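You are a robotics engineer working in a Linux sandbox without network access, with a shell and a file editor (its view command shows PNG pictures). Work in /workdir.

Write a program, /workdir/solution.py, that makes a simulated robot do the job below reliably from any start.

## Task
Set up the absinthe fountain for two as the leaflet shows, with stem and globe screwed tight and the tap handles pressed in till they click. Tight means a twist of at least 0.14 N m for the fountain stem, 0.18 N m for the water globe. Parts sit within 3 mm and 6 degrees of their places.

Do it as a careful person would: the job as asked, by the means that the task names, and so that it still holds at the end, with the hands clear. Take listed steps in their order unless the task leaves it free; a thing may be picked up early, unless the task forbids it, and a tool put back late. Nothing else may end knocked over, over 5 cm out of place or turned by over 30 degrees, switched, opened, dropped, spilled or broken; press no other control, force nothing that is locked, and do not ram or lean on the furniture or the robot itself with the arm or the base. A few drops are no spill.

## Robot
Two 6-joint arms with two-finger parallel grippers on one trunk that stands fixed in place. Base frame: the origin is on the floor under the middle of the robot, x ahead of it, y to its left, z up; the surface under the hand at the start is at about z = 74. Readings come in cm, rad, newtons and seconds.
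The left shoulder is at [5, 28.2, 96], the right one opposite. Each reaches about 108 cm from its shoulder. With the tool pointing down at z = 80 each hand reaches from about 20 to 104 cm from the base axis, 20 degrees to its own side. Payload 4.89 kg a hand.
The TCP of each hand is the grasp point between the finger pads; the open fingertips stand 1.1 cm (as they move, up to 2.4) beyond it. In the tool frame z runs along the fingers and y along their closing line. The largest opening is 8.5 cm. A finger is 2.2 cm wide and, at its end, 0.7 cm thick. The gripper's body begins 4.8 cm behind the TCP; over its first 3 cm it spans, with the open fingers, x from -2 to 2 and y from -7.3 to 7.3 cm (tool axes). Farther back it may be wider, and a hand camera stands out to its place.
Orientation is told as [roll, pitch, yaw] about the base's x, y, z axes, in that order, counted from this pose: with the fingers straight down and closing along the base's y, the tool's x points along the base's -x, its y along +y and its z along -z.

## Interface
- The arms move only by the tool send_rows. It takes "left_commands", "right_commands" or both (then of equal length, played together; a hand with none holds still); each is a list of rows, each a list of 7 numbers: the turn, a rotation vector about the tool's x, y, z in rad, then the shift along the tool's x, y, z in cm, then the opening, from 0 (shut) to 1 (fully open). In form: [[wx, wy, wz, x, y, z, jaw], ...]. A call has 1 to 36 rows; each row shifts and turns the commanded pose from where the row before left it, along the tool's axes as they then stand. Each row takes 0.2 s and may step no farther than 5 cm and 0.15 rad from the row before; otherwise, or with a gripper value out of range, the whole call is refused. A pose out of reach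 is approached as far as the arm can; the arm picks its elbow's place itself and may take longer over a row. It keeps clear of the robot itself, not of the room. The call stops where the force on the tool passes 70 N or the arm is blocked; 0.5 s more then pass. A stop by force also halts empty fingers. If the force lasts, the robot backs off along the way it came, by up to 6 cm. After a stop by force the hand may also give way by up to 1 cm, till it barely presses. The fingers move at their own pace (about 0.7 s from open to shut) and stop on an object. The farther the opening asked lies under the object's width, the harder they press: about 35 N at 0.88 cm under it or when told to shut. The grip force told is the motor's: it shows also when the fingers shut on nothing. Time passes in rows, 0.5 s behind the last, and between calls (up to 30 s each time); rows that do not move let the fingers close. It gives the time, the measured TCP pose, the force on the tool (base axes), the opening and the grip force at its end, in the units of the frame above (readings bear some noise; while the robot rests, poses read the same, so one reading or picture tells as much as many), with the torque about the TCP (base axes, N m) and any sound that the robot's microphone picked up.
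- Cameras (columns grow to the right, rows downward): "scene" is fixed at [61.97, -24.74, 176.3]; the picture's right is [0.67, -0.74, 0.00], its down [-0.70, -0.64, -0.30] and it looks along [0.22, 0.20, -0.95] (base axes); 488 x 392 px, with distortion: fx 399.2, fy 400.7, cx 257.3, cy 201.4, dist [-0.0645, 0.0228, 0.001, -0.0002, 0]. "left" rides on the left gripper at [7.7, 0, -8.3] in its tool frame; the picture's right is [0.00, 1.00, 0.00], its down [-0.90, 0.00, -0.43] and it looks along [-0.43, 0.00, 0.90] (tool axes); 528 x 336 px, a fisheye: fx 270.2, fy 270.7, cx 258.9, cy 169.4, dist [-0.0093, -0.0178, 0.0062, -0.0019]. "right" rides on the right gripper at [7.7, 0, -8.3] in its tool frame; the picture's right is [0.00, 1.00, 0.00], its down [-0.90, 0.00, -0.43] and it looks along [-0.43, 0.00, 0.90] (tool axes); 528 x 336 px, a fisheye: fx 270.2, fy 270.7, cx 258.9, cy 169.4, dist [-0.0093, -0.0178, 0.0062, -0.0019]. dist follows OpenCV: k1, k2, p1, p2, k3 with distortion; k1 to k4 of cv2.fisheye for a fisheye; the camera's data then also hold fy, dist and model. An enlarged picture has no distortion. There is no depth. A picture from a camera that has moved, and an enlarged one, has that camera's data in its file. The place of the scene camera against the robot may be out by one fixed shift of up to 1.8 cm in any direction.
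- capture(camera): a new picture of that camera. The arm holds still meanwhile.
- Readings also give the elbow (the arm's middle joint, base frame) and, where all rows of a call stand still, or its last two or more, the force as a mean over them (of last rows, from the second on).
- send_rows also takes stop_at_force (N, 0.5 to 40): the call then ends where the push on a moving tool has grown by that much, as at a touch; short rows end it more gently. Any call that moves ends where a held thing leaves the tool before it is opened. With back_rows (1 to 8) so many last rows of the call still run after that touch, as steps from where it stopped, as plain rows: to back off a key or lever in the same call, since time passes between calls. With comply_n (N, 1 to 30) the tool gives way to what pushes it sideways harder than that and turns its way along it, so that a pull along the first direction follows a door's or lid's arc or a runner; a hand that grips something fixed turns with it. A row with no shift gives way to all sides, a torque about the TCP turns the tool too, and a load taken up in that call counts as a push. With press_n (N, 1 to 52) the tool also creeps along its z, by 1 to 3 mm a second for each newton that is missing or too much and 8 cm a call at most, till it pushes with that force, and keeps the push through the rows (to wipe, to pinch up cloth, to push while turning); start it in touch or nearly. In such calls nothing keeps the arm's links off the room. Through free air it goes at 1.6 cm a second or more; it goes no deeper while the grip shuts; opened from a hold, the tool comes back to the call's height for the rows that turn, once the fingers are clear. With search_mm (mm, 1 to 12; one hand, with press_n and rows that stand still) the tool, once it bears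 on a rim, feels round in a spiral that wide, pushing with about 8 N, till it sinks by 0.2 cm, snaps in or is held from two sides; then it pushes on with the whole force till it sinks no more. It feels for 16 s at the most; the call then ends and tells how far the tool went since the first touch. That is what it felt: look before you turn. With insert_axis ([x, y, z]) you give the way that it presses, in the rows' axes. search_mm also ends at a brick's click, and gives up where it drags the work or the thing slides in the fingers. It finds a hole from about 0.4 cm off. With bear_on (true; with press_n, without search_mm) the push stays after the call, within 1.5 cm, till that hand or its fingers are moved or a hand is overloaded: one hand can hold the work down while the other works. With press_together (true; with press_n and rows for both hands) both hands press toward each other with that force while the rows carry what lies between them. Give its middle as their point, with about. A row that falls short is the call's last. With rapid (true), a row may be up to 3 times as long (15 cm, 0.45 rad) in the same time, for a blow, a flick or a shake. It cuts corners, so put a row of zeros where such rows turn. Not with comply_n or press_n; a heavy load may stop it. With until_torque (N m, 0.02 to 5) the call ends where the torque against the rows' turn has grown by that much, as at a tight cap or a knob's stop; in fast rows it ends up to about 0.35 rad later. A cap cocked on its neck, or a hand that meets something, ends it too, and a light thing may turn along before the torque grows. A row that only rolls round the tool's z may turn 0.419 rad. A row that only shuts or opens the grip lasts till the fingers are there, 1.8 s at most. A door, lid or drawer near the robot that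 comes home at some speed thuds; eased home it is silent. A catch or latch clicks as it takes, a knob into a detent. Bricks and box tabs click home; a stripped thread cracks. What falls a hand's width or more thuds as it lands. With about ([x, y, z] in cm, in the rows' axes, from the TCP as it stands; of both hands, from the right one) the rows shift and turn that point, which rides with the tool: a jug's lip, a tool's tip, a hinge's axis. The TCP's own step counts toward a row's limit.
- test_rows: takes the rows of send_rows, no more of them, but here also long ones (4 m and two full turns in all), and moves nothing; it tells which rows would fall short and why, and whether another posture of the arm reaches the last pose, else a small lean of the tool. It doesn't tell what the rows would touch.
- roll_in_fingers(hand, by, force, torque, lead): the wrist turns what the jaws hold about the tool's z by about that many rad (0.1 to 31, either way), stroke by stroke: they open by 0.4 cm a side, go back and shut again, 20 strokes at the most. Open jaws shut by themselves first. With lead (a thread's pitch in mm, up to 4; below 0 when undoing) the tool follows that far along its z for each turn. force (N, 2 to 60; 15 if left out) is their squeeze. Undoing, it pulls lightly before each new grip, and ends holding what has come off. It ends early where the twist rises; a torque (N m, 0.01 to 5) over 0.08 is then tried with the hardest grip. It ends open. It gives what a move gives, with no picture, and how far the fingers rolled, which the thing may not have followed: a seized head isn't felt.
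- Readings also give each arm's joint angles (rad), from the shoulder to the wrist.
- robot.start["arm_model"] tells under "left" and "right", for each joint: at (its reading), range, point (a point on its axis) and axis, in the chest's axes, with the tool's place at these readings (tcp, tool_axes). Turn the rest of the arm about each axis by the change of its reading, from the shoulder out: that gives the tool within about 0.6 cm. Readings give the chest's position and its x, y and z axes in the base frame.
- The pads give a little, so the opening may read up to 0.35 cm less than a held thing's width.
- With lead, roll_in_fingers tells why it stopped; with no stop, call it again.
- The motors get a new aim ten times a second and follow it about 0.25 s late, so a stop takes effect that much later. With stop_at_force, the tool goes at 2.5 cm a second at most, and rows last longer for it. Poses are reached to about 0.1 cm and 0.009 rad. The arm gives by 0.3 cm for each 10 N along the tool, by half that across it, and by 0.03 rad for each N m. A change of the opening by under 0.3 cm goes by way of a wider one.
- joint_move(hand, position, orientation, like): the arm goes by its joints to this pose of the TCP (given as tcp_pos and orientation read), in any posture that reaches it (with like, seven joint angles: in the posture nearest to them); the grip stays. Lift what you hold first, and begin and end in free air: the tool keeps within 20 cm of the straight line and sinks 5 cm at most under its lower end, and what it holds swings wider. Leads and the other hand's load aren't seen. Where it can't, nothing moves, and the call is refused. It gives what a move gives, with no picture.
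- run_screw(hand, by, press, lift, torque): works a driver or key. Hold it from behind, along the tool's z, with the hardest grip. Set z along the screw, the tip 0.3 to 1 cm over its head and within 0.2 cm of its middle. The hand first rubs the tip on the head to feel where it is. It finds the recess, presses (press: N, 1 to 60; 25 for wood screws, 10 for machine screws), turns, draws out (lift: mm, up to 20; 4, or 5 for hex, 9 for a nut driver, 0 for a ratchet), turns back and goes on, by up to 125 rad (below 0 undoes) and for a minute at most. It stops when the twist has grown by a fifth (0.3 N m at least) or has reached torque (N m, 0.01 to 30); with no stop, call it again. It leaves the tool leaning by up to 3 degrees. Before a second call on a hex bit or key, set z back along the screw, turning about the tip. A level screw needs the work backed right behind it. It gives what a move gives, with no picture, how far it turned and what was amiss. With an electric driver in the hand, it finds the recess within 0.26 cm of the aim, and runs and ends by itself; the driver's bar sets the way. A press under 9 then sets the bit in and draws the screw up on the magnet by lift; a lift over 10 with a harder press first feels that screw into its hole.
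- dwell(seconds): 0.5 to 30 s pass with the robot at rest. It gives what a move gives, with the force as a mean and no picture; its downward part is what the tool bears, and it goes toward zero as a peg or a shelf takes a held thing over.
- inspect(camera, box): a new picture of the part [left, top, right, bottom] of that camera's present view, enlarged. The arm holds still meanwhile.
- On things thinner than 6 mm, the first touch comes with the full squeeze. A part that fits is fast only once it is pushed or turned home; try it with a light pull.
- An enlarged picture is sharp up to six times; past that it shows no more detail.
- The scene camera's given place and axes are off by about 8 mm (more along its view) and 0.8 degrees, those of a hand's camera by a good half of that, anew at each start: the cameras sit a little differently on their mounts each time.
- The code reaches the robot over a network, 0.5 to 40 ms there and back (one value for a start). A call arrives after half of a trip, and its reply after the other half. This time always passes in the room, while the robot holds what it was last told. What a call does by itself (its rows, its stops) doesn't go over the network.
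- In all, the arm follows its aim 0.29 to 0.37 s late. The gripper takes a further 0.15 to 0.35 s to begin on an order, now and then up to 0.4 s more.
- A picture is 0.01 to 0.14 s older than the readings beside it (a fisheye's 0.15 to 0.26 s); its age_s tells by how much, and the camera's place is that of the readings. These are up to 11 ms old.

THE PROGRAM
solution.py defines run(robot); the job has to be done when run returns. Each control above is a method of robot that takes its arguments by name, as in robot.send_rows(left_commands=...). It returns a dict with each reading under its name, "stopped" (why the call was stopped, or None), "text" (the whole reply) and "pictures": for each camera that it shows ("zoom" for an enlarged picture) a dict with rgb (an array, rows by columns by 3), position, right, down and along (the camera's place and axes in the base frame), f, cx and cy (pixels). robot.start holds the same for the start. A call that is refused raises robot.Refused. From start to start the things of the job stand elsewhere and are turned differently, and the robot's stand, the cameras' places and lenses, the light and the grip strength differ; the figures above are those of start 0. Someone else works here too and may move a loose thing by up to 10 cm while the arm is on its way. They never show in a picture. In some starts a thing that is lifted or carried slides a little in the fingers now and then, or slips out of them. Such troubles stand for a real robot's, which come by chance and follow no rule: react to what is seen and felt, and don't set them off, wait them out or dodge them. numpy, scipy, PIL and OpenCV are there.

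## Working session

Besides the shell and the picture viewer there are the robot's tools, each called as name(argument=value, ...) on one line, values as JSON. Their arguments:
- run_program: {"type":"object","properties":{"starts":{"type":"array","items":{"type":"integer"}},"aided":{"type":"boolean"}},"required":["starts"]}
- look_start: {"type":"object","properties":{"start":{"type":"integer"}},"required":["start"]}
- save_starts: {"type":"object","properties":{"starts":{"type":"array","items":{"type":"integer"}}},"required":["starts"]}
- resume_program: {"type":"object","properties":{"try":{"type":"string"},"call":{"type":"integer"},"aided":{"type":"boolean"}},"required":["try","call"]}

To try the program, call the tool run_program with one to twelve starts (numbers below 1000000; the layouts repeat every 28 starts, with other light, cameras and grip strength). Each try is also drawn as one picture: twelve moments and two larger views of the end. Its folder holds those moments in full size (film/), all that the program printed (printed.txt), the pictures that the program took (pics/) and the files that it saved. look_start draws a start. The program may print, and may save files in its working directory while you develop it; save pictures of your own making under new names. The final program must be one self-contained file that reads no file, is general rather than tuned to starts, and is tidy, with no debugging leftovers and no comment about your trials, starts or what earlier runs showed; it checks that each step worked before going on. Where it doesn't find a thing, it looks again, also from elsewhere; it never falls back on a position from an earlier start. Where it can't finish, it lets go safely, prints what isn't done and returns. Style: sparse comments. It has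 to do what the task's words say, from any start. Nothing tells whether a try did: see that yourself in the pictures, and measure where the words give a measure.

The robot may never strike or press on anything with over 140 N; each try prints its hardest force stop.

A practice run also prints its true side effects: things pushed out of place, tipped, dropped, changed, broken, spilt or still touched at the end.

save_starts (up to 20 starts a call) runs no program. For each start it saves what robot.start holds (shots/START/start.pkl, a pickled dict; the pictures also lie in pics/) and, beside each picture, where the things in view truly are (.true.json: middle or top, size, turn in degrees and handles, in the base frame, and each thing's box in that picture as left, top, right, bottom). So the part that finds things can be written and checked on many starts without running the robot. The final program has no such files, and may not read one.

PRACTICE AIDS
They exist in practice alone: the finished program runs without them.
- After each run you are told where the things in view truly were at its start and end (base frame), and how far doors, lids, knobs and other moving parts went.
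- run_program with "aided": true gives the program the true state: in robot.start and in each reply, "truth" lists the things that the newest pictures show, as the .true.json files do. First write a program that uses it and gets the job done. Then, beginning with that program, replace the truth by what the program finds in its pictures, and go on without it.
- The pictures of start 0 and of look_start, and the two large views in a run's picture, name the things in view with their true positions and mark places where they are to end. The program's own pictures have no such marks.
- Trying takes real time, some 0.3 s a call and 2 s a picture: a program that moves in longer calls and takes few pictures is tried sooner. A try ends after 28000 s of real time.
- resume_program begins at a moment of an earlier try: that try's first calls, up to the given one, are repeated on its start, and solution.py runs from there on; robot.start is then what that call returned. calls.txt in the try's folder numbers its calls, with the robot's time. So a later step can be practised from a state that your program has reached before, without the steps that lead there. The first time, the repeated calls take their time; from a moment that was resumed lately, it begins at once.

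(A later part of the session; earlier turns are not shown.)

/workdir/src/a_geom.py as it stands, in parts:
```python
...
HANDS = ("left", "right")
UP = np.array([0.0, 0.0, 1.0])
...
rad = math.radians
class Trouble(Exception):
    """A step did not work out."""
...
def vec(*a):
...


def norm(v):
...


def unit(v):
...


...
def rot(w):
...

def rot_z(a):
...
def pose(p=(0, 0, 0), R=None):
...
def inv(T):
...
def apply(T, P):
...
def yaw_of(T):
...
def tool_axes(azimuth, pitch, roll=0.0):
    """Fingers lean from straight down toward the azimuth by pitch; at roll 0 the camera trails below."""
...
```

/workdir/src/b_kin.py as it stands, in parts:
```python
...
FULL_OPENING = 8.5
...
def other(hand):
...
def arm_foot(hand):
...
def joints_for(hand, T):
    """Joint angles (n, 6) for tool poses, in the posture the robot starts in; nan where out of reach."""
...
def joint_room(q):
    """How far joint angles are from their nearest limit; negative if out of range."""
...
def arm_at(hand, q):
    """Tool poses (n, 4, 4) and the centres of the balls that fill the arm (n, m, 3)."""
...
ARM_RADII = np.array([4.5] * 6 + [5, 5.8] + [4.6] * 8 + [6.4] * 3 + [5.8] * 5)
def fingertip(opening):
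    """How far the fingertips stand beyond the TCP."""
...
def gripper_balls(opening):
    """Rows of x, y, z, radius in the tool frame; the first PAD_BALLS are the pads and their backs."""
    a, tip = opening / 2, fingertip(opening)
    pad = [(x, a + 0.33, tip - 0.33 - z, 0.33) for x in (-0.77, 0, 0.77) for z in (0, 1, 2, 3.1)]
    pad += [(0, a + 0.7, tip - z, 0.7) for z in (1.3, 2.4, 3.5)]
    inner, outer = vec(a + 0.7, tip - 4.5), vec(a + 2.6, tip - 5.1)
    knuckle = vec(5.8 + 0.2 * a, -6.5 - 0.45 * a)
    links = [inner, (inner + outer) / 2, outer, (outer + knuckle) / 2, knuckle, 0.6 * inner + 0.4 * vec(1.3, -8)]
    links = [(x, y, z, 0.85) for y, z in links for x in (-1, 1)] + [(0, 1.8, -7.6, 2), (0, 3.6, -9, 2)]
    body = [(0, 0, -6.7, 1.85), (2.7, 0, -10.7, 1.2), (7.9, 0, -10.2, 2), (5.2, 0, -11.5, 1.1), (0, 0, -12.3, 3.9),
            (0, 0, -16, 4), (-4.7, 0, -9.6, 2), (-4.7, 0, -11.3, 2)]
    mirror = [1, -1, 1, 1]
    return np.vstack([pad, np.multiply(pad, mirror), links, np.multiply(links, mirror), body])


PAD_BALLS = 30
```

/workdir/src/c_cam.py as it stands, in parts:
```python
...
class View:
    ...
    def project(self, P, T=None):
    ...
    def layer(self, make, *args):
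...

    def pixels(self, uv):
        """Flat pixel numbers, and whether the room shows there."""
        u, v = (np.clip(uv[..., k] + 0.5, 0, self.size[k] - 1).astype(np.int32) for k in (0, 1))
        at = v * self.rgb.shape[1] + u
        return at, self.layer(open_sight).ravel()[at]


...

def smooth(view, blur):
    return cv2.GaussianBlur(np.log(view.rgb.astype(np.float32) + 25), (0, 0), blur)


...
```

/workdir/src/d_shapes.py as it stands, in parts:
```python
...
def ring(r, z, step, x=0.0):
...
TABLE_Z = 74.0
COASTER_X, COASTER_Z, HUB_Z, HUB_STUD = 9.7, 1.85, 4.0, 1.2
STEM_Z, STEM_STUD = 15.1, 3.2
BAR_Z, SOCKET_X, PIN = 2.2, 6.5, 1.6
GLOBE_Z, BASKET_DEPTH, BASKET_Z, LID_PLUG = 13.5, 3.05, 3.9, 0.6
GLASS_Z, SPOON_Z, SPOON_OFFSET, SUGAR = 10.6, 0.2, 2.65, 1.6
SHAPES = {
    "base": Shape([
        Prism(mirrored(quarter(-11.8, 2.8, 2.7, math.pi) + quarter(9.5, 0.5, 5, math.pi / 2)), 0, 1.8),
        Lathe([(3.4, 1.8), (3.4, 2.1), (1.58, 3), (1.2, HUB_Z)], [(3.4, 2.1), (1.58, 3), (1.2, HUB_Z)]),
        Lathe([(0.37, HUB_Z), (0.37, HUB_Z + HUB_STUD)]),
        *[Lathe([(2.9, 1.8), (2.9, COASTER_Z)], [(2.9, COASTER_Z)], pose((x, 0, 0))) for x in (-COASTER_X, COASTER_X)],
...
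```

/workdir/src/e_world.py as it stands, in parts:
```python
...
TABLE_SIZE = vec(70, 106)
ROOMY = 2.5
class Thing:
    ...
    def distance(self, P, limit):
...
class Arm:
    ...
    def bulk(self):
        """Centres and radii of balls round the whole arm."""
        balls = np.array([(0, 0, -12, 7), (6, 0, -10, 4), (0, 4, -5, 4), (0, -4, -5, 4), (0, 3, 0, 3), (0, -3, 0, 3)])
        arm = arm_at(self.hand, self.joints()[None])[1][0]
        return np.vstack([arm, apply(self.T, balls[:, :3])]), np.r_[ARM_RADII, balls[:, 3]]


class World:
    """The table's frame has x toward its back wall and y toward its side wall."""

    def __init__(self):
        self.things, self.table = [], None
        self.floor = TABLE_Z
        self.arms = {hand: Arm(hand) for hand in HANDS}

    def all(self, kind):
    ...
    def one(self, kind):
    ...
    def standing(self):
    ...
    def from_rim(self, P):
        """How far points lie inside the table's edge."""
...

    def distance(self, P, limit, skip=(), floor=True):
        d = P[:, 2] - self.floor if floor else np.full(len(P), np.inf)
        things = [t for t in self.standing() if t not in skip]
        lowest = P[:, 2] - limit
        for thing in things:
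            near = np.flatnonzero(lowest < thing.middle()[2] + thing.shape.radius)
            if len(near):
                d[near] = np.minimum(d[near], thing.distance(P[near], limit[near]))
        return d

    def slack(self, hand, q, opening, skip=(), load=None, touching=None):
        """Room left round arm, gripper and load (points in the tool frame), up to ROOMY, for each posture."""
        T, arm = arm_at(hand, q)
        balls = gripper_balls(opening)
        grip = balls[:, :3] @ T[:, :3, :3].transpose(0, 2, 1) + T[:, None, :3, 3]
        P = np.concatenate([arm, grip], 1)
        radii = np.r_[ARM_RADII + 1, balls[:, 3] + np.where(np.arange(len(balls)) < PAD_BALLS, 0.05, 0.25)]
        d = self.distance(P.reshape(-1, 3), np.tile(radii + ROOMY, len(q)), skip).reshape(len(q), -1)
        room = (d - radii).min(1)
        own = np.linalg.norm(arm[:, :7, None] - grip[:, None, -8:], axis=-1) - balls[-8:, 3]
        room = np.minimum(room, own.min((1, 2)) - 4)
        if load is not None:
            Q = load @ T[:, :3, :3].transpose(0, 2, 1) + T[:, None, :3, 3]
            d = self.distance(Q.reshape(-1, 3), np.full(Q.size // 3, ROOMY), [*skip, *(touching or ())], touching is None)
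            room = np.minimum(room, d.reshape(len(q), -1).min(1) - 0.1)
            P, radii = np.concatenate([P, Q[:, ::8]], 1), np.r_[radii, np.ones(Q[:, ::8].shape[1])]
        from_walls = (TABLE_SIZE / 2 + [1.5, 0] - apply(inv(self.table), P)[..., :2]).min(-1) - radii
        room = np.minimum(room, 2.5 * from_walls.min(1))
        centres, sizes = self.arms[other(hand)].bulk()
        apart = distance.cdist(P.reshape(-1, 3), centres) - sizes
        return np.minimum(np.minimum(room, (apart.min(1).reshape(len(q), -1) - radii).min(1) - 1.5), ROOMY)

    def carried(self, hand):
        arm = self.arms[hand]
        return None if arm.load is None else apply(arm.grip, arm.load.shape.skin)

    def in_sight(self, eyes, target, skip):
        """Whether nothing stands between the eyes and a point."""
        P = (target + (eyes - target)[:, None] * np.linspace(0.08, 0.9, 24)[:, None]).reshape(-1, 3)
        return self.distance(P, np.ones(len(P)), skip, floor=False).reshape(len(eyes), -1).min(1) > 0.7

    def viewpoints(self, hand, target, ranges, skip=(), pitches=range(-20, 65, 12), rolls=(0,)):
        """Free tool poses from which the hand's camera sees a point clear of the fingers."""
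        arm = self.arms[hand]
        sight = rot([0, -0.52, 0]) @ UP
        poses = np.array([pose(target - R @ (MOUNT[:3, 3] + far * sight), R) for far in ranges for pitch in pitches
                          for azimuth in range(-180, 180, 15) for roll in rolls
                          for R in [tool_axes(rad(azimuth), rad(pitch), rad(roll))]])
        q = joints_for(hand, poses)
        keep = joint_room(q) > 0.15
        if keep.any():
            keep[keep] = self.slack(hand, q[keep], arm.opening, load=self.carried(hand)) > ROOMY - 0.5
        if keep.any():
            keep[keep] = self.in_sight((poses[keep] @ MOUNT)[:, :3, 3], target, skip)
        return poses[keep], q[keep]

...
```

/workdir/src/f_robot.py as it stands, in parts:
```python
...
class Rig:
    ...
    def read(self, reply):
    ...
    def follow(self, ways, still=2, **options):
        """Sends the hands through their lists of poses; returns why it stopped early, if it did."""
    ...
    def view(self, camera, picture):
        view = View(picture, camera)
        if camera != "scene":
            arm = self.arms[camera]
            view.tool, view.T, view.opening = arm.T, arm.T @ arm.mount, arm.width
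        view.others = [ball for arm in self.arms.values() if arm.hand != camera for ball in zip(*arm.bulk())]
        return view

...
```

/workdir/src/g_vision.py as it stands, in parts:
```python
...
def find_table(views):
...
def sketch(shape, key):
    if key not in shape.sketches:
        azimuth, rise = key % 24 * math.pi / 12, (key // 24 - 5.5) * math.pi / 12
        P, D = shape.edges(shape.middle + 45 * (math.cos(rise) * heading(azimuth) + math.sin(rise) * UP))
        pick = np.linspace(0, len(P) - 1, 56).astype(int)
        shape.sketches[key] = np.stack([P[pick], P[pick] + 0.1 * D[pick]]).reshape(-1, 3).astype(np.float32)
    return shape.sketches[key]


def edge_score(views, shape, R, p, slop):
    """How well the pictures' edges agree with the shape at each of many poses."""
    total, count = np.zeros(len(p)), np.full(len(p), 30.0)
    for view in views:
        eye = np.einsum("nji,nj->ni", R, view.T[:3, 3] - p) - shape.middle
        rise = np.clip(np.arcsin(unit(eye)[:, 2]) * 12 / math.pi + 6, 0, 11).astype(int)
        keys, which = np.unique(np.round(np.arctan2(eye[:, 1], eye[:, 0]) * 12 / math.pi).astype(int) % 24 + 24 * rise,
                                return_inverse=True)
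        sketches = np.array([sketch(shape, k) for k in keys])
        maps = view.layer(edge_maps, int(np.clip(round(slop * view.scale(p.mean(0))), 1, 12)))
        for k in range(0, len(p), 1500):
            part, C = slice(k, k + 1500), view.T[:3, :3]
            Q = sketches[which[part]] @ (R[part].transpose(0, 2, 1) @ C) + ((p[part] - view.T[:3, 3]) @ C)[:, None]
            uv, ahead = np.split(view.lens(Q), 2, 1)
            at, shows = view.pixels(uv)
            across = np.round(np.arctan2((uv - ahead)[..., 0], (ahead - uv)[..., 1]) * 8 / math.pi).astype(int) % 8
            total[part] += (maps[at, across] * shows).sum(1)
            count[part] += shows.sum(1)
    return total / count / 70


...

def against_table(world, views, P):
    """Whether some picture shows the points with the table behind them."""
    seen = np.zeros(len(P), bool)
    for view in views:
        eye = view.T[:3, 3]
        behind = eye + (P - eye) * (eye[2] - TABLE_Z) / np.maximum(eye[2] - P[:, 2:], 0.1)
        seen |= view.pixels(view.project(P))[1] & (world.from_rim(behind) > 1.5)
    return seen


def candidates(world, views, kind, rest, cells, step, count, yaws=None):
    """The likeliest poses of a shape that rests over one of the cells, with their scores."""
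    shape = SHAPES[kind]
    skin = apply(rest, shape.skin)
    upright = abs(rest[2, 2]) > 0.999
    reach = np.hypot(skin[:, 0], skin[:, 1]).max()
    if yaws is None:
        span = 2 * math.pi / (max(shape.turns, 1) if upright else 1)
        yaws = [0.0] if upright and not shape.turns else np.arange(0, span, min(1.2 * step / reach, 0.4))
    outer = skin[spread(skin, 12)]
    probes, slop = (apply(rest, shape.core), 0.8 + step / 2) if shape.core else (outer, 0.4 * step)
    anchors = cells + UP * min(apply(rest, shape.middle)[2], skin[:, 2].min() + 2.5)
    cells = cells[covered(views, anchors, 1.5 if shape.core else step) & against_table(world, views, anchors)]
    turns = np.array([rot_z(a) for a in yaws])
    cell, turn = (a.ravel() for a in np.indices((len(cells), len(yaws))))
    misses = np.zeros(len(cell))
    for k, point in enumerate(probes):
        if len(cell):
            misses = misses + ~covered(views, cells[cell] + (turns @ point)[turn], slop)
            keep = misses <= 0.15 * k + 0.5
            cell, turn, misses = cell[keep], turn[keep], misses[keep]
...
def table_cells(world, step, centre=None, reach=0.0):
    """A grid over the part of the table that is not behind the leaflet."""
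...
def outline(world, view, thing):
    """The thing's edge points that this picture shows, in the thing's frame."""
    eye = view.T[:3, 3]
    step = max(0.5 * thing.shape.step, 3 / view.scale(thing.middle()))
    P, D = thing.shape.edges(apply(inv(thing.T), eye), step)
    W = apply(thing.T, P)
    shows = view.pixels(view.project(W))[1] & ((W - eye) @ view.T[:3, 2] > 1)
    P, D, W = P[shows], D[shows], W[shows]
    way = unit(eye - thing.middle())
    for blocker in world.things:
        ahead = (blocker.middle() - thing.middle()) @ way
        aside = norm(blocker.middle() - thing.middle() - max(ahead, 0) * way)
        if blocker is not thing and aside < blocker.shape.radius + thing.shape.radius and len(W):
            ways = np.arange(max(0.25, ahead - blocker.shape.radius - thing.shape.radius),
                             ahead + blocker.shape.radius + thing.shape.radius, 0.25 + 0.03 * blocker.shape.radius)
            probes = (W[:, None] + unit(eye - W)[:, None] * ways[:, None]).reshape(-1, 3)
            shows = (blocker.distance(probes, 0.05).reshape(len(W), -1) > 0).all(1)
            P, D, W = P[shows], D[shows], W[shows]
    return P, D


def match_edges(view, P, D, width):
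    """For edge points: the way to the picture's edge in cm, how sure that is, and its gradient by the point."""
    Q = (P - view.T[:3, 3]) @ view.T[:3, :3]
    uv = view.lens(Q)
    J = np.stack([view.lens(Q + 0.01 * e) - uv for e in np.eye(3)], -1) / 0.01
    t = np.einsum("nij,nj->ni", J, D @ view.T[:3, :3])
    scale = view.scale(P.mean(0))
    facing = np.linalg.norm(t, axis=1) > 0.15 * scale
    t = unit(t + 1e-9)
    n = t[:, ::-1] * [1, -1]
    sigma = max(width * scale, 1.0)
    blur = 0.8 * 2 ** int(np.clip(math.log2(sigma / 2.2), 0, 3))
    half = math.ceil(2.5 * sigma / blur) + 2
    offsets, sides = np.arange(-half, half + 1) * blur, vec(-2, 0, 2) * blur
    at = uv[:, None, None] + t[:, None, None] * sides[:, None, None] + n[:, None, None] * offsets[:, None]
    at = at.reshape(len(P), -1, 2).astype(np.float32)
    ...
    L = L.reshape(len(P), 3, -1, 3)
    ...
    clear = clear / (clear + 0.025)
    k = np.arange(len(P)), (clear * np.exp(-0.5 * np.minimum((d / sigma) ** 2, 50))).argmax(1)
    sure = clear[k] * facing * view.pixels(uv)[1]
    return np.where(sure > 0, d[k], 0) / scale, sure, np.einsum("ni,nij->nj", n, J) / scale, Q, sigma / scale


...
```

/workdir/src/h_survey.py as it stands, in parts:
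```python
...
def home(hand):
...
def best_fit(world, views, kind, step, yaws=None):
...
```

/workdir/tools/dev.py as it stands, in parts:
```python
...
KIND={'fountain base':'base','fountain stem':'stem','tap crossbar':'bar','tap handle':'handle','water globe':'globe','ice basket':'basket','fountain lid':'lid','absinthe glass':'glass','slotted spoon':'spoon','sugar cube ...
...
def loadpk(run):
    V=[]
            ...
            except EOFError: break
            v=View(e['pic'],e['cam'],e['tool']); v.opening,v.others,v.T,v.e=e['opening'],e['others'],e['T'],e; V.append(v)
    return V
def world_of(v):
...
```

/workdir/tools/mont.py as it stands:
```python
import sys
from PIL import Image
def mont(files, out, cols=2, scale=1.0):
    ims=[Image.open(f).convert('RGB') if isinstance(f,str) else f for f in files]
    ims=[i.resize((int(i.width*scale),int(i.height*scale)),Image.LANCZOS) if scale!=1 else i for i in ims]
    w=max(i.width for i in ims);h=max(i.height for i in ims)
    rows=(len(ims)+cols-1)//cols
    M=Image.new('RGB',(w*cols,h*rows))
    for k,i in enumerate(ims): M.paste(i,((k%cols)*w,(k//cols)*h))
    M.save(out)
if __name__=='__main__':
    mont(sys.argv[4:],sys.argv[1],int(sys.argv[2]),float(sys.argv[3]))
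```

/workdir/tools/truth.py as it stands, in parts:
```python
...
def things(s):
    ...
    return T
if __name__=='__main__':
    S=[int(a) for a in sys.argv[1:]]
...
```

View /workdir/view/a.png

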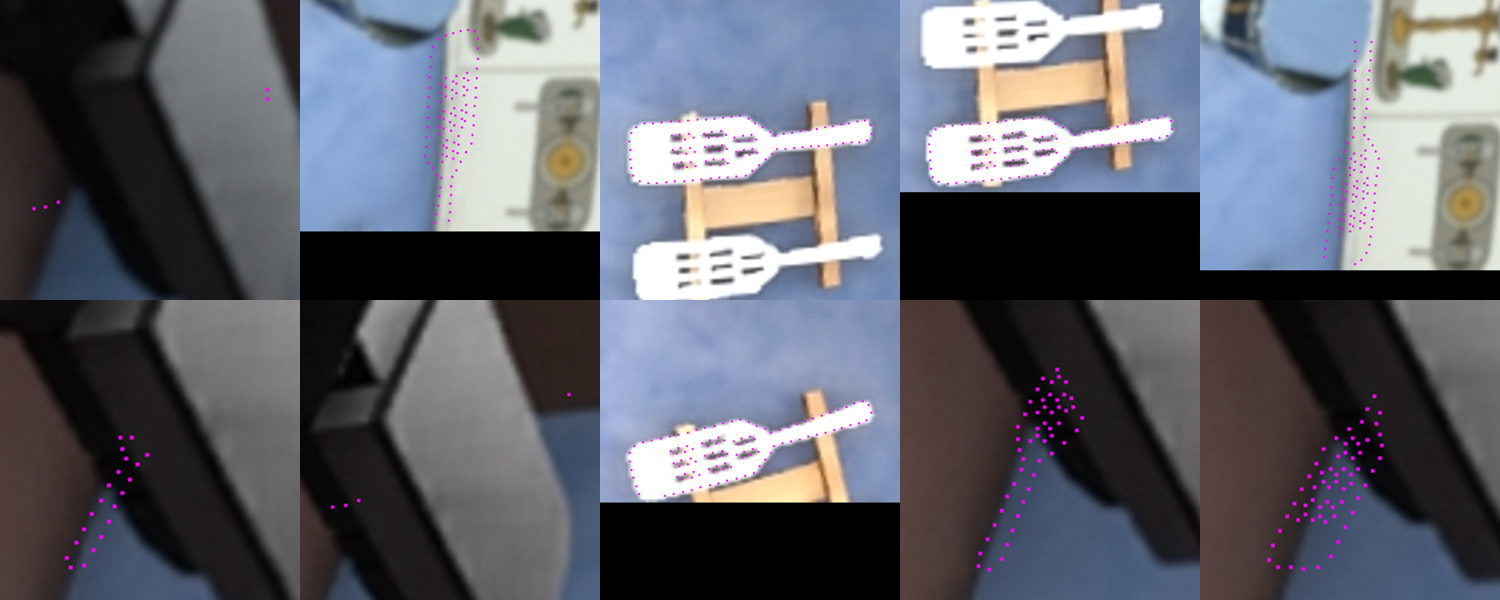

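```bash
cd /workdir; python3 - <<'E'
def sub(p,a,b,n=1):
    s=open(p).read(); assert s.count(a)>=1,(p,a); s=s.replace(a,b) if n==0 else s.replace(a,b,n); open(p,'w').write(s)
def cut(p,a,b,new):
    s=open(p).read(); i=s.index(a); j=s.index(b,i) if b else len(s); open(p,'w').write(s[:i]+new+s[j:])

# depth-aware mask
cut('src/c_cam.py','    def pixels(self, uv):','def smooth(','''    def pixels(self, uv, depth=250):
        """Flat pixel numbers, and whether the room shows there up to that depth."""
        u, v = (np.clip(uv[..., k] + 0.5, 0, self.size[k] - 1).astype(np.int32) for k in (0, 1))
        at = v * self.rgb.shape[1] + u
        return at, self.layer(open_sight).ravel()[at] >= depth


def open_sight(view):
    """For each pixel: how far the sight goes before it meets the robot itself."""
    free = np.full(view.rgb.shape[:2], 1000, np.float32)
    eye, around = view.T[:3, 3], ring(1, 0, 0.4)[0] @ view.T[:3, :3].T
    parts = [(norm(balls[:, :3].mean(0) - eye) - 0.5, balls) for balls in view.others]
    if view.tool is not None:
        parts += [(0, balls) for balls in gripper_parts(view.tool, view.opening)[:-7]]
    for depth, balls in sorted(parts, key=lambda part: -part[0]):
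        if (unit(balls[:, :3] - eye) @ view.T[:3, 2]).min() > 0.3:
            rim = view.project((balls[:, None, :3] + balls[:, 3, None, None] * around).reshape(-1, 3))
            cv2.fillConvexPoly(free, cv2.convexHull(rim.round().astype(np.int32)), depth)
    if view.model == "fisheye":
        y, x = np.indices(free.shape)
        free[np.hypot(x - view.c[0], y - view.c[1]) > view.f[0]] = 0
    free[:2] = free[-2:] = free[:, :2] = free[:, -2:] = 0
    return free


''')
sub('src/b_kin.py','''    pad += [(0, a + 0.7, tip - z, 0.7) for z in (1.3, 2.4, 3.5)]''','''    pad += [(x, a + 0.75, tip - z, 0.65) for x in (-0.3, 0.3) for z in (1.25, 2.4, 3.5)]''')
sub('src/b_kin.py','PAD_BALLS = 30\n','''PAD_BALLS = 36


def gripper_parts(T, opening):
    """The gripper's balls at a tool pose, in groups whose hulls cover it."""
    balls = gripper_balls(opening)
    balls = np.c_[apply(T, balls[:, :3]), balls[:, 3] + np.where(np.arange(len(balls)) < PAD_BALLS, 0.12, 0.35)]
    return [*np.split(balls[:PAD_BALLS], 2), *balls[PAD_BALLS:, None]]
''')
sub('src/f_robot.py','''        view.others = [ball for arm in self.arms.values() if arm.hand != camera for ball in zip(*arm.bulk())]
''','''        view.others = [part for arm in self.arms.values() if arm.hand != camera for part in arm.parts()]
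''')
sub('src/e_world.py','''        return np.vstack([arm, apply(self.T, balls[:, :3])]), np.r_[ARM_RADII, balls[:, 3]]
''','''        return np.vstack([arm, apply(self.T, balls[:, :3])]), np.r_[ARM_RADII, balls[:, 3]]

    def parts(self):
        return [*np.column_stack(self.bulk())[:len(ARM_RADII), None], *gripper_parts(self.T, self.width)]
''')
sub('src/g_vision.py','''    shows = view.pixels(view.project(W))[1] & ((W - eye) @ view.T[:3, 2] > 1)''','''    shows = view.pixels(view.project(W), np.linalg.norm(W - eye, axis=1))[1] & ((W - eye) @ view.T[:3, 2] > 1)''')
sub('src/g_vision.py','''facing * view.pixels(uv)[1]''','''facing * view.pixels(uv, np.linalg.norm(Q, axis=1))[1]''')
cut('src/g_vision.py','def against_table(','def candidates(','''def well_seen(world, views, P):
    """Whether some picture shows the points steeply enough and with the table behind them."""
    seen = np.zeros(len(P), bool)
    for view in views:
        eye = view.T[:3, 3]
        behind = eye + (P - eye) * (eye[2] - TABLE_Z) / np.maximum(eye[2] - P[:, 2:], 0.1)
        seen |= view.pixels(view.project(P))[1] & (world.from_rim(behind) > 1.5) & (unit(eye - P)[:, 2] > 0.55)
    return seen


''')
sub('src/g_vision.py','against_table(world, views, anchors)','well_seen(world, views, anchors)')

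# slack with near things
cut('src/e_world.py','    def slack(self','    def carried(','''    def slack(self, hand, q, opening, skip=(), load=None, near=None):
        """Room left round arm, gripper and load (points in the tool frame), up to ROOMY, for each posture.
        The pads need no room to speak of from the table and the near things."""
        T, arm = arm_at(hand, q)
        balls = gripper_balls(opening)
        grip = balls[:, :3] @ T[:, :3, :3].transpose(0, 2, 1) + T[:, None, :3, 3]
        P = np.concatenate([grip, arm], 1)
        radii = np.r_[balls[:, 3] + np.where(np.arange(len(balls)) < PAD_BALLS, 0.05, 0.2), ARM_RADII + 1]
        limit = np.tile(radii + ROOMY, len(q))
        far = [t for t in self.standing() if t not in skip and t not in (near or ())]
        room = (self.distance(P.reshape(-1, 3), limit, far, near is None).reshape(len(q), -1) - radii).min(1)
        if near is not None:
            d = self.distance(P.reshape(-1, 3), limit, [t for t in near if t not in skip]).reshape(len(q), -1) - radii
            room = np.minimum(room, np.minimum(20 * d[:, :PAD_BALLS].min(1), 2 * d[:, PAD_BALLS:].min(1)))
        own = np.linalg.norm(arm[:, :7, None] - grip[:, None, -8:], axis=-1) - balls[-8:, 3]
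        room = np.minimum(room, own.min((1, 2)) - 4)
        if load is not None:
            Q = load @ T[:, :3, :3].transpose(0, 2, 1) + T[:, None, :3, 3]
            d = self.distance(Q.reshape(-1, 3), np.full(Q.size // 3, ROOMY), far)
            room = np.minimum(room, d.reshape(len(q), -1).min(1) - 0.1)
            P, radii = np.concatenate([P, Q[:, ::8]], 1), np.r_[radii, np.ones(Q[:, ::8].shape[1])]
        P, radii = P[:, PAD_BALLS - 1:], radii[PAD_BALLS - 1:]
        from_walls = (TABLE_SIZE / 2 + [1.5, 0] - apply(inv(self.table), P)[..., :2]).min(-1) - radii
        room = np.minimum(room, 2.5 * from_walls.min(1))
        centres, sizes = self.arms[other(hand)].bulk()
        apart = (distance.cdist(P.reshape(-1, 3), centres) - sizes).min(1).reshape(len(q), -1) - radii
        return np.minimum(np.minimum(room, apart.min(1) - self.arms_apart), ROOMY)

''')
cut('src/e_world.py','    def distance(self, P, limit, skip=()','    def slack(','''    def distance(self, P, limit, things=None, floor=True):
        d = P[:, 2] - self.floor if floor else np.full(len(P), np.inf)
        low, high = P.min(0) - limit.max(), P.max(0) + limit.max()
        for thing in self.standing() if things is None else things:
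            middle, radius = thing.middle(), thing.shape.radius
            if (middle + radius > low).all() and (middle - radius < high).all():
                near = np.flatnonzero(P[:, 2] - limit < middle[2] + radius)
                d[near] = np.minimum(d[near], thing.distance(P[near], limit[near]))
        return d

    def touching(self, thing):
        """The thing and those it stands on or against."""
        skin = apply(thing.T, thing.shape.skin)
        return [thing] + [t for t in self.standing() if t is not thing and t.distance(skin, 0.4).min() < 0.4]

''')
sub('src/e_world.py','        self.floor = TABLE_Z\n','        self.floor, self.arms_apart = TABLE_Z, 1.5\n')
cut('src/e_world.py','    def in_sight(','    def viewpoints(','''    def in_sight(self, hand, eyes, target, skip):
        """Whether no thing, nor the other arm, stands between the eyes and a point."""
        P = (target + (eyes - target)[:, None] * np.linspace(0.08, 0.9, 24)[:, None]).reshape(-1, 3)
        d = self.distance(P, np.ones(len(P)), [t for t in self.standing() if t not in skip], floor=False)
        balls = np.vstack(self.arms[other(hand)].parts()[:len(ARM_RADII)] + self.arms[other(hand)].parts()[-8:])
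        d = np.minimum(d, (distance.cdist(P, balls[:, :3]) - balls[:, 3]).min(1))
        return d.reshape(len(eyes), -1).min(1) > 0.5

''')
sub('src/e_world.py','self.in_sight((poses','self.in_sight(hand, (poses')
sub('tools/dev.py',"v.opening,v.others,v.T,v.e=e['opening'],e['others'],e['T'],e;","v.opening,v.others,v.T,v.e=e['opening'],[np.r_[o[0],o[1]][None] if isinstance(o,tuple) else o for o in e['others']],e['T'],e;")
E
cat > src/i_plan.py <<'E'


# ---------------------------------------------------------------- choosing grips

class Hold:
    """Where the pads take a thing: the contact's place and width, and how far below it the pads end."""

    def __init__(self, z, width, reach, x=0.0, azimuths=(0,), squeeze=1.0, play=1.0, pitch=35, merit=0.0):
        self.point, self.width, self.reach, self.azimuths = vec(x, 0, z), width, reach, azimuths
        self.shut, self.open = max(width - squeeze, 0), min(width + 2 * play, FULL_OPENING)
        self.pitch, self.merit = pitch, merit

    def grips(self):
        """Tool poses in the thing's frame, with their merits."""
        tip = fingertip(self.width)
        pad = np.mgrid[-1.1:1.1:23j, 0:0:1j, tip - 3.75:tip:76j].reshape(3, -1).T
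        for azimuth, pitch, roll in itertools.product(self.azimuths, (0, 12, *range(22, 87, 8)), (0, math.pi)):
            R = tool_axes(rad(azimuth), rad(pitch), roll)
            height = pad @ R[2] - (pad @ R[2]).min()
            contact = pad[np.abs(height - self.reach) < 0.05].mean(0)
            yield pose(self.point - R @ contact, R), self.merit - 0.02 * abs(pitch - self.pitch)


HOLDS = {
    "stem": [Hold(13.2, 2.3, 1.6, play=1.3)],
    "bar": [Hold(1.25, 3.6, 1.0, azimuths=range(-36, 37, 18), play=0.8)],
    "handle": [Hold(3.1, 0.48, 0.85, play=0.9, merit=0.5), Hold(3.1, 2.54, 0.85, azimuths=(90,), play=0.7)],
    "globe": [Hold(12.6, 5.8, 1.0, play=1.35)],
    "basket": [Hold(3.5, 5.8, 0.75, squeeze=0.6, pitch=20)],
    "lid": [Hold(3.15, 1.8, 0.95, squeeze=0.7, play=0.8, pitch=25)],
    "glass": [Hold(10.2, 5.7, 1.3, squeeze=0.6, play=1.4, pitch=50)],
    "spoon": [Hold(0.1, 0.95, 0.8, x=2.4, azimuths=(0, 180), play=0.7, merit=0.3),
              Hold(0.1, 3.4, 0.8, x=-6.3, azimuths=(0,), play=0.6)],
    "sugar": [Hold(0.95, 1.6, 0.7, squeeze=0.5, play=0.7)],
}
# How high a thing is lifted to come clear, and how high over its place it is brought.
LIFT = {"stem": 3.0, "spoon": 2.5}
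HOVER = {"stem": 2.6, "bar": 4.6, "handle": 2.8, "globe": 2.4, "basket": 4.3, "lid": 1.9}
TWIST = {"stem": 0.14, "globe": 0.18}
TURN = math.pi / 12


def alike_turns(shape):
    return np.arange(shape.turns or 24) * 2 * math.pi / (shape.turns or 24)


def clear_along(world, hand, poses, ways, opening, near, skip=()):
    """The least slack on straight ways that start at the poses; negative where the arm cannot follow."""
    T = np.repeat(poses[:, None], 5, 1)
    T[..., :3, 3] += np.reshape(ways, (-1, 1, 3)) * vec(0, 0.15, 0.35, 0.6, 1)[:, None]
    q = joints_for(hand, T).reshape(len(poses), 5, 6)
    free = (joint_room(q).min(1) > 0.08) & (np.abs(np.diff(q, axis=1)).max((1, 2)) < 0.5)
    room = np.full(len(poses), -1.0)
    for k in np.array_split(np.flatnonzero(free), 1 + free.sum() // 120) if free.any() else ():
        room[k] = world.slack(hand, q[k].reshape(-1, 6), opening, skip, near=near).reshape(-1, 5).min(1)
    return room


class Stances:
    """For each hand, grip and turn of a thing at one pose: how good the arm's stance is, and its way out."""

    def __init__(self, world, thing, T, turns, rise):
        self.grips = [(hold, G, merit) for hold in HOLDS[thing.kind] for G, merit in hold.grips()]
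        self.poses = np.array([T @ pose(R=rot_z(a)) for a in turns])
        self.tools = np.array([self.poses @ G for _, G, _ in self.grips])
        self.score = np.full((2, *self.tools.shape[:2]), -np.inf)
        self.way_out = np.zeros((*self.score.shape, 3))
        actual, thing.T = thing.T, T
        near = world.touching(thing)
        for (h, hand), hold in itertools.product(enumerate(HANDS), HOLDS[thing.kind]):
            q = joints_for(hand, self.tools).reshape(*self.tools.shape[:2], 6)
            g, k = np.nonzero((joint_room(q) > 0.12) & np.array([[grip[0] is hold] for grip in self.grips]))
            held = clear_along(world, hand, self.tools[g, k], rise * UP, hold.width, near, [thing])
            g, k, held = g[held > 0.4], k[held > 0.4], held[held > 0.4]
            back = -self.tools[g, k, :3, 2]
            ways = np.array([7 * back, 7 * unit(back + UP), 7 * unit(back * [1, 1, 0] + 0.25 * UP)])
            rooms = np.array([clear_along(world, hand, self.tools[g, k], way, hold.open, near) for way in ways])
            room = np.minimum(held, rooms.max(0))
            ease = np.minimum(room, 2) + 2 * np.minimum(joint_room(q[g, k]), 0.55)
            self.score[h, g, k] = np.where(room > 0.4, ease, -np.inf)
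            self.way_out[h, g, k] = ways[rooms.argmax(0), np.arange(len(g))]
        thing.T = actual

    def arcs(self):
        """For a round thing: over how many turns, clockwise from each, the grip stays good."""
        good = np.isfinite(self.score)
        return np.cumprod([np.roll(good, n, -1) for n in range(1, 10)], 0).sum(0) * good


class Plan:
    def __init__(self, thing, start, end, h, g, k):
        j = start.score[h, g].argmax()
        self.thing, self.hand, self.hold = thing, HANDS[h], start.grips[g][0]
        self.pick, self.way_in = start.tools[g, j], start.way_out[h, g, j]
        self.turn, self.goal, self.way_out = k, end.poses[k], end.way_out[h, g, k]
        self.grip, self.arc, self.final = inv(start.grips[g][1]), end.arcs()[h, g, k] * TURN, True


def free_spots(world, thing, count):
    """Places on the table with room round them, between the arms and near the thing."""
    cells = table_cells(world, 3) + TABLE_Z * UP
    others = [t for t in world.standing() if t is not thing]
    gap = world.distance(cells + UP, np.full(len(cells), 15.0), others, floor=False)
    gap = np.minimum(gap, world.from_rim(cells)) - np.ptp(thing.shape.box[:, 0]) / 2
    merit = np.minimum(gap, 6) - 0.08 * np.linalg.norm(cells[:, :2] - (62, 0), axis=1)
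    merit = np.where(gap > 1.5, merit - 0.03 * np.linalg.norm(cells - thing.middle(), axis=1), -np.inf)
    for _ in range(count):
        if np.isfinite(merit.max()):
            spot = cells[merit.argmax()]
            merit[np.linalg.norm(cells - spot, axis=1) < 13] = -np.inf
            yield spot


def plan_move(world, thing, goal):
    """A grip that takes the thing to its goal, or else to a spot from which another grip does."""
    turns = alike_turns(thing.shape)
    start = Stances(world, thing, thing.T, turns, LIFT.get(thing.kind, 2))
    end = Stances(world, thing, goal, turns, HOVER.get(thing.kind, 1.5))
    merits = np.array([merit for _, _, merit in start.grips])[:, None]
    taking, placing = start.score.max(-1, keepdims=True) + merits, end.score
    if thing.kind in TWIST:
        placing = np.where(end.arcs() >= 3, placing + 0.45 * end.arcs(), -np.inf)
    total = taking + placing
    if np.isfinite(total.max()):
        return Plan(thing, start, end, *np.unravel_index(total.argmax(), total.shape))
    if np.isfinite(taking.max()) and np.isfinite(placing.max()):
        for spot in free_spots(world, thing, 5):
            between = Stances(world, thing, pose(spot), np.arange(24) * TURN, 2)
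            onward = (between.score + placing.max(-1, keepdims=True) + merits).max((0, 1))
            onward = np.tile(onward.reshape(len(turns), -1).max(0), len(turns))
            total = taking + between.score + onward
            if np.isfinite(total.max()):
                plan = Plan(thing, start, between, *np.unravel_index(total.argmax(), total.shape))
                plan.final = False
                return plan
    raise Trouble(f"no grip takes the {thing.kind} to its place")
E
cat > /tmp/pl1.py <<'E'
exec(open('/workdir/tools/dev.py').read())
from truth import things
def truth_world(s):
    st=pickle.load(open(f'/workdir/shots/{s}/start.pkl','rb'))
    class R: start=st
    w=World(); rig=Rig(R,w); V=[rig.view(c,st['pictures'][c]) for c in ('left','right','scene')]
    w.table=find_table(V)
    try:
        L=loadpk(f'010_start{s}' if s else '009_start0'); w.table=find_table(L[:7])
    except Exception: pass
    for u in things(s):
        k=KIND[u['name']]; sh=SHAPES[k]; R_=rot_z(rad(u['yaw']))
        if k=='leaflet': continue
        if u['tilt']>20: R_=rot([0,rad(u['tilt']),0])
        w.things.append(Thing(k,pose(np.array(u['centre'])-R_@sh.middle,R_)))
    w.things.append(best_fit(w,V,'leaflet',2,yaw_of(w.table)+np.radians(np.arange(-125,-54,5))))
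    for h,a in w.arms.items(): a.T=a.aim=home(h)
    return w
if __name__=='__main__':
  for s in map(int,sys.argv[1:]):
    w=truth_world(s); B=w.one('base').T; line=f'{s} y{math.degrees(yaw_of(B)):.0f}:'
    z=HUB_Z+STEM_Z; g=z+BAR_Z; b=g+GLOBE_Z-BASKET_DEPTH; t0=time.process_time()
    steps=[('stem',(0,0,HUB_Z),0),('bar',(0,0,z),0),('handle',(6.5,0,g-PIN),0),('handle',(-6.5,0,g-PIN),0),('globe',(0,0,g),0),('basket',(0,0,b),0),('lid',(0,0,b+BASKET_Z-LID_PLUG),0)]
    steps+=[(k,(x,y,zz),a) for k,y,zz,a in (('glass',0,COASTER_Z,0),('spoon',-2.65,COASTER_Z+GLASS_Z,-math.pi/2),('sugar',0,COASTER_Z+GLASS_Z+.2,0)) for x in (9.7,-9.7)]
    for k,p,a in steps:
        goal=B@pose(p,rot_z(a)); c=[t for t in w.all(k) if not t.placed]
        if not c: line+=f' {k[:3]}?'; w.things.append(Thing(k,goal)); w.things[-1].placed=True; continue
        t=min(c,key=lambda t:norm(t.middle()-goal[:3,3])); line+=f' {k[:3]}:'
        for _ in range(2):
            try: P=plan_move(w,t,goal)
            except Trouble: line+='NONE'; break
            G=inv(P.grip); line+=f"{P.hand[0].upper()}{math.degrees(math.acos(-G[2,2])):.0f}{'f' if G[2,0]>1e-3 else ''}"+(f'h{HOLDS[k].index(P.hold)}' if len(HOLDS[k])>1 else '')+(f'a{math.degrees(P.arc):.0f}' if k in TWIST and P.final else '')
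            if P.final: break
            t.T=P.goal; line+='>'
        t.T=goal; t.placed=True
    print(line,f'{time.process_time()-t0:.0f}s',flush=True)
E
export OMP_NUM_THREADS=1; (timeout 500 python3 /tmp/pl1.py 0 1 2 3 4 5 6 7 8 9 > /tmp/o1 2>&1 &) ; timeout 500 python3 /tmp/pl1.py 10 11 12 13 14 15 16 17 18 19 2>&1 | tail -12; sleep 20; cat /tmp/o1 | tail -12
```

```text
  File "/workdir/src/h_survey.py", line 20, in best_fit
    for score, T in candidates(world, views, kind, resting(SHAPES[kind]), table_cells(world, step), step, 2, yaws):
                    ~~~~~~~~~~^^^^^^^^^^^^^^^^^^^^^^^^^^^^^^^^^^^^^^^^^^^^^^^^^^^^^^^^^^^^^^^^^^^^^^^^^^^^^^^^^^^^
  File "/workdir/src/g_vision.py", line 113, in candidates
    score = edge_score(views, shape, R, origin, 0.6 * step)
  File "/workdir/src/g_vision.py", line 50, in edge_score
    sketches = np.array([sketch(shape, k) for k in keys])
                         ~~~~~~^^^^^^^^^^
  File "/workdir/src/g_vision.py", line 38, in sketch
    shape.sketches[key] = np.stack([P[pick], P[pick] + 0.1 * D[pick]]).reshape(-1, 3).astype(np.float32)
                                    ~^^^^^^
IndexError: index 0 is out of bounds for axis 0 with size 0
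```

```bash
cd /workdir; pkill -f pl1.py; python3 - <<'E'
p='src/g_vision.py'; s=open(p).read()
s=s.replace('''        pick = np.linspace(0, len(P) - 1, 56).astype(int)
''','''        P, D = (P, D) if len(P) else (shape.middle[None], UP[None])
        pick = np.linspace(0, len(P) - 1, 56).astype(int)
''')
open(p,'w').write(s)
E
cat > /tmp/q.py <<'E'
exec(open('/workdir/tools/dev.py').read())
for s in (3,4,8,10,11,14,17):
    w=world_of(loadpk(f'010_start{s}')[7]); L=inv(w.table)@w.one('leaflet').T; B=inv(w.table)@w.one('base').T; print(s,w.table[:2,3],round(math.degrees(yaw_of(w.table))),L[:2,3],round(math.degrees(yaw_of(L))),B[:2,3])
E
export OMP_NUM_THREADS=1; timeout 100 python3 /tmp/q.py
```

```text
3 [91.122  6.981] -1 [  6.357 -14.094] -56 [ -6.224 -11.036]
4 [ 91. -16.] -90 [ 11.9   -14.405] -92 [-7.916 -8.364]
8 [ 81. -16.] -90 [ 10.88  -21.226] -92 [ -6.082 -10.456]
10 [91.105  5.982] -1 [-0.511  3.935] -94 [-8.237 -8.278]
11 [88.981 11.356] -47 [ 12.671 -28.068] -86 [-6.754 -8.476]
14 [ 80.705 -16.84 ] -91 [ 10.675 -26.889] -79 [-8.944 -6.452]
17 [91.192 10.981] -1 [  0.396 -21.31 ] -84 [-8.315 -8.371]
```

```bash
cd /workdir; python3 - <<'E'
p='/tmp/pl1.py'; s=open(p).read()
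s=s.replace('''w.table=find_table(L[:7])
    except Exception: pass''','''w.table=find_table(L[:7])
    except Exception: L=None''')
s=s.replace('''    w.things.append(best_fit(w,V,'leaflet',2,yaw_of(w.table)+np.radians(np.arange(-125,-54,5))))
''','''    if L: keep,w.things=w.things,[]; w.things=keep+[best_fit(w,L[:6],'leaflet',2,yaw_of(w.table)+np.radians(np.arange(-125,-54,5)))]; Q=inv(w.table)@w.things[-1].T; print('  leaflet',Q[:2,3],round(math.degrees(yaw_of(Q))))
    else: w.things.append(Thing('leaflet',w.table@pose((11,-24,0),rot_z(rad(-88)))))
''')
open(p,'w').write(s)
E
cp /tmp/pl1.py tools/pl1.py; export OMP_NUM_THREADS=1; (timeout 500 python3 /tmp/pl1.py 0 1 2 3 4 5 6 7 8 9 > /tmp/o1 2>&1 &) ; timeout 500 python3 /tmp/pl1.py 10 11 12 13 14 15 16 17 18 19 2>&1 | tail -18; sleep 20; cat /tmp/o1 | tail -18
```

```text
  leaflet [ 12.417 -21.336] -89
10 y-90: ste:L38a135 bar:L38 han:L38h0 han:L38h0 glo:NONE bas:R22 lid:L46 gla:R46f gla:R46 spo:R38h0 spo:R38h0 sug:R38 sug:R54f 21s
  leaflet [ 12.674 -28.063] -86
11 y-135: ste:L38a135 bar:L30 han:L30fh0 han:L38h0 glo:L46a135 bas:L12 lid:L22 gla:L46 gla:L46 spo:L38h0 spo:L38h0 sug:R46 sug:L54f 26s
12 y-90: ste:L38a135 bar:L38 han:L38h0 han:L38h0 glo:L38a120 bas:L22 lid:L22 gla:R46f gla:R46 spo:R38h0 spo:R38h0 sug:R38 sug:R54f 22s
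13 y84: ste:L38a135 bar:L38 han:L38h0 han:R38h0 glo:L46a135 bas:L22 lid:L30 gla:L46 gla:R46 spo:L38h1 spo:L38h1 sug:L46 sug:R46 23s
  leaflet [  9.421 -27.632] -79
14 y-180: ste:R38a135 bar:L38 han:L38h0 han:L38h0 glo:R30a135 bas:L22 lid:L22 gla:L46 gla:L54 spo:L38h0 spo:L30h0 sug:L38 sug:L54f 25s
15 y-90: ste:L38a135 bar:R38f han:L38h0 han:L38h0 glo:L38a120 bas:R22 lid:R22 gla:R46 gla:R46 spo:R38h0 spo:R38h0 sug:NONE sug:R54f 23s
16 y90: ste:L38a135 bar:L38 han:L38h0 han:L46fh0 glo:L54a135 bas:R70f lid:L30 gla:L54 gla:R46 spo:L38h1 spo:L38h1 sug:L38 sug:R38 17s
  leaflet [ 10.651 -22.694] -88
17 y-90: ste:L38a135 bar:L38 han:L38h0 han:L38h0 glo:NONE bas:L22 lid:L22 gla:L46 gla:R54 spo:R38h0 spo:R38h0 sug:NONE sug:R54f 23s
18 y-92: ste:R38a135 bar:L38 han:R38h0 han:L38h0 glo:L54a120 bas:R22 lid:R30 gla:L54 gla:R54 spo:R38h0 spo:R38h0 sug:R38 sug:R54f 22s
19 y-86: ste:L38a135 bar:L38 han:L38h0 han:R38h1 glo:L38a135 bas:L22 lid:R22 gla:L54 gla:R46 spo:R38h0 spo:R38h0 sug:R38 sug:L46 22s
  leaflet [ 14.417 -20.881] -91
0 y-90: ste:L38a135 bar:L38 han:L38h0 han:L38h0 glo:L70a90 bas:L46>R22 lid:R22 gla:R46 gla:L46 spo:R38h0 spo:R38h0 sug:R38 sug:R54f 29s
  leaflet [ 12.071 -27.943] -84
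1 y99: ste:L38a135 bar:L38f han:L38h0 han:L38h0 glo:L46a135 bas:L22 lid:L22 gla:L46 gla:R46 spo:L38h1 spo:L38h1 sug:L38 sug:R54f 22s
  leaflet [ 13.133 -27.764] -86
2 y-90: ste:L38a135 bar:L38 han:L38h0 han:L38h0 glo:L46a135 bas:L22 lid:NONE gla:R46 gla:L54 spo:R38h0 spo:R38h0 sug:R38 sug:R54f 17s
  leaflet [ 15.078 -24.62 ] -88
3 y-85: ste:L38a135 bar:R38 han:R38h0 han:L38h0 glo:L54a135 bas:R22 lid:R22 gla:R46 gla:R46 spo:R38h0 spo:R38h0 sug:R46 sug:L38 23s
  leaflet [ 11.896 -14.374] -92
4 y180: ste:R46a90 bar:L38 han:L38h0 han:L38h0 glo:R38a135 bas:R22 lid:R12 gla:L46 gla:L62 spo:L38h0 spo:L46h0 sug:NONE sug:NONE 22s
5 y-97: ste:L38a135 bar:L38 han:L38h1 han:L38h0 glo:L38a135 bas:L22 lid:L22 gla:L54 gla:L46 spo:R38h0 spo:R38h0 sug:NONE sug:R54f 25s
  leaflet [ 12.291 -19.575] -86
6 y76: ste:L54a120 bar:R38 han:L38h1 han:L38h1 glo:L54a90 bas:NONE lid:L46 gla:L46 gla:R46 spo:L38h1 spo:L38h1 sug:NONE sug:R46 35s
7 y-90: ste:L38a135 bar:L38 han:L38h0 han:L38h0 glo:L38a120 bas:R22 lid:R22 gla:L54 gla:L54 spo:R38h0 spo:R38h0 sug:R38 sug:R54f 23s
  leaflet [ 11.224 -21.304] -91
8 y-179: ste:R38a135 bar:L30 han:L30h0 han:L38h1 glo:NONE bas:L12 lid:L22 gla:L46 gla:R46 spo:L38h0 spo:L38h0 sug:L46 sug:L54f 26s
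```

```bash
cd /workdir; cat > /tmp/pl2.py <<'E'
import sys; A=sys.argv[1:]; __name__='x'
exec(open('/workdir/tools/pl1.py').read())
for a in A:
    s,k=a.split(':'); w=truth_world(int(s))
    for t in w.all(k):
        S=Stances(w,t,t.T,alike_turns(t.shape),2)
        ok=np.isfinite(S.score).any(-1)
        print(a,t.middle(),'foot',[round(norm((t.middle()-arm_foot(h))[:2])) for h in HANDS],'rim',round(float(w.from_rim(t.middle())),1),[(u.kind,round(float(u.distance(apply(t.T,t.shape.skin),20).min()),1)) for u in w.things if u is not t and u.distance(apply(t.T,t.shape.skin),20).min()<9])
        print('    ',[f"{HANDS[h][0]}{math.degrees(math.acos(-S.grips[g][1][2,2])):.0f}{'f' if S.grips[g][1][2,0]>1e-3 else ''}" for h,g in zip(*np.nonzero(ok))])
E
export OMP_NUM_THREADS=1; timeout 500 python3 /tmp/pl2.py 10:globe 17:globe 8:globe 2:lid 6:basket 0:basket 15:sugar 17:sugar 4:sugar 5:sugar 6:sugar | grep -v '^  leaflet'; tail -1 /tmp/o1
```

```text
10:globe [105.9  30.3  79. ] foot [101, 123] rim 20.6 []
     []
17:globe [102.9  28.1  79. ] foot [98, 120] rim 23.6 [('board', 7.3)]
     []
8:globe [106.4  -7.7  80.7] foot [112, 106] rim 26.7 [('stem', 3.1)]
     []
2:lid [100.5   1.9  76. ] foot [103, 104] rim 30.5 [('base', 4.1), ('glass', 8.6), ('leaflet', 4.9)]
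     ['l30', 'l30f', 'l38', 'l38f', 'l46', 'l46f', 'l54f', 'r38', 'r38f', 'r46', 'r46f', 'r54f']
6:basket [ 86.9 -18.9  75.9] foot [101, 84] rim 22.1 [('base', 7.3), ('spoon', 5.9), ('spoon rest', 6.6)]
     ['l30', 'l30f', 'l38', 'l38f', 'l46', 'l46f', 'l54', 'l54f', 'r0', 'r0', 'r12', 'r12f', 'r22', 'r22f', 'r30', 'r30f', 'r38', 'r38f', 'r46', 'r46f', 'r54', 'r54f', 'r62f']
0:basket [95.4 -0.9 75.9] foot [99, 98] rim 30.6 [('base', 4.2), ('leaflet', 7.9)]
     ['l22', 'l22f', 'l30', 'l30f', 'l38', 'l38f', 'l46', 'l46f', 'l54', 'l54f', 'l62f', 'r22', 'r22f', 'r30', 'r30f', 'r38', 'r38f', 'r46', 'r46f', 'r54f']
15:sugar [95.1 -1.  74.8] foot [99, 98] rim 30.9 [('base', 5.5), ('leaflet', 5.1)]
     ['r22', 'r22f', 'r30', 'r30f', 'r38', 'r38f']
15:sugar [ 90.1 -40.   74.8] foot [117, 84] rim 8.0 [('glass', 8.4)]
     ['r0', 'r0', 'r12', 'r12f', 'r22', 'r22f', 'r30', 'r30f', 'r38', 'r38f', 'r46', 'r46f', 'r54f']
17:sugar [ 91.3 -19.1  74.8] foot [105, 88] rim 22.9 [('glass', 5.6), ('glass', 6.2)]
     ['l46f', 'r0', 'r0', 'r46f']
17:sugar [92.3  0.  74.8] foot [96, 96] rim 33.7 [('base', 2.7), ('leaflet', 7.8)]
     ['l12', 'l12f', 'l22', 'l22f', 'l46f', 'r12', 'r12f', 'r22', 'r22f', 'r30', 'r30f', 'r38', 'r38f', 'r46f']
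4:sugar [ 84.6 -18.3  74.8] foot [99, 82] rim 32.7 [('base', 3.9), ('lid', 8.8), ('sugar', 3.1), ('leaflet', 8.9)]
     ['l30', 'l30f', 'l38', 'r0', 'r0', 'r12', 'r12f', 'r22', 'r22f', 'r30', 'r30f', 'r38']
4:sugar [ 80.1 -20.6  74.8] foot [97, 77] rim 30.4 [('base', 6.0), ('lid', 3.9), ('sugar', 3.1), ('leaflet', 6.3)]
     ['l12', 'l12f', 'l22', 'l22f', 'l30', 'l30f', 'l38', 'l38f', 'r12', 'r12f', 'r22', 'r22f', 'r30', 'r30f', 'r38', 'r38f']
5:sugar [ 83.4 -30.1  74.8] foot [106, 78] rim 6.9 [('glass', 6.8)]
     ['r0', 'r0', 'r12', 'r12f', 'r22', 'r22f', 'r30', 'r30f', 'r38', 'r38f', 'r46', 'r46f', 'r54f']
5:sugar [94.1  4.3 74.8] foot [96, 100] rim 31.9 [('base', 4.0), ('leaflet', 6.3)]
     ['l12', 'l12f', 'l22', 'l22f', 'l30', 'l30f', 'l38', 'l38f', 'l46f', 'r22', 'r22f', 'r30', 'r30f']
6:sugar [ 84.3 -33.3  74.8] foot [109, 79] rim 7.7 [('glass', 5.9), ('spoon', 7.7), ('spoon rest', 6.2)]
     ['r0', 'r0', 'r12', 'r12f', 'r22', 'r22f', 'r30', 'r30f', 'r38', 'r38f', 'r46', 'r46f', 'r54f', 'r62f']
6:sugar [ 71.7 -38.   74.8] foot [104, 66] rim 3.0 [('spoon', 5.7), ('spoon', 4.6), ('spoon rest', 6.5)]
     ['l38', 'l38f', 'l54f', 'r0', 'r0', 'r12', 'r12f', 'r22', 'r22f', 'r30', 'r30f', 'r38', 'r38f', 'r46', 'r46f', 'r54f', 'r62f']
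9 y-84: ste:L38a120 bar:L38 han:L38h1 han:L38h1 glo:L62a120 bas:L22>L70f lid:L38 gla:R46 gla:R46>L46 spo:R38h0 spo:R46h0 sug:L54f sug:L38 31s
```

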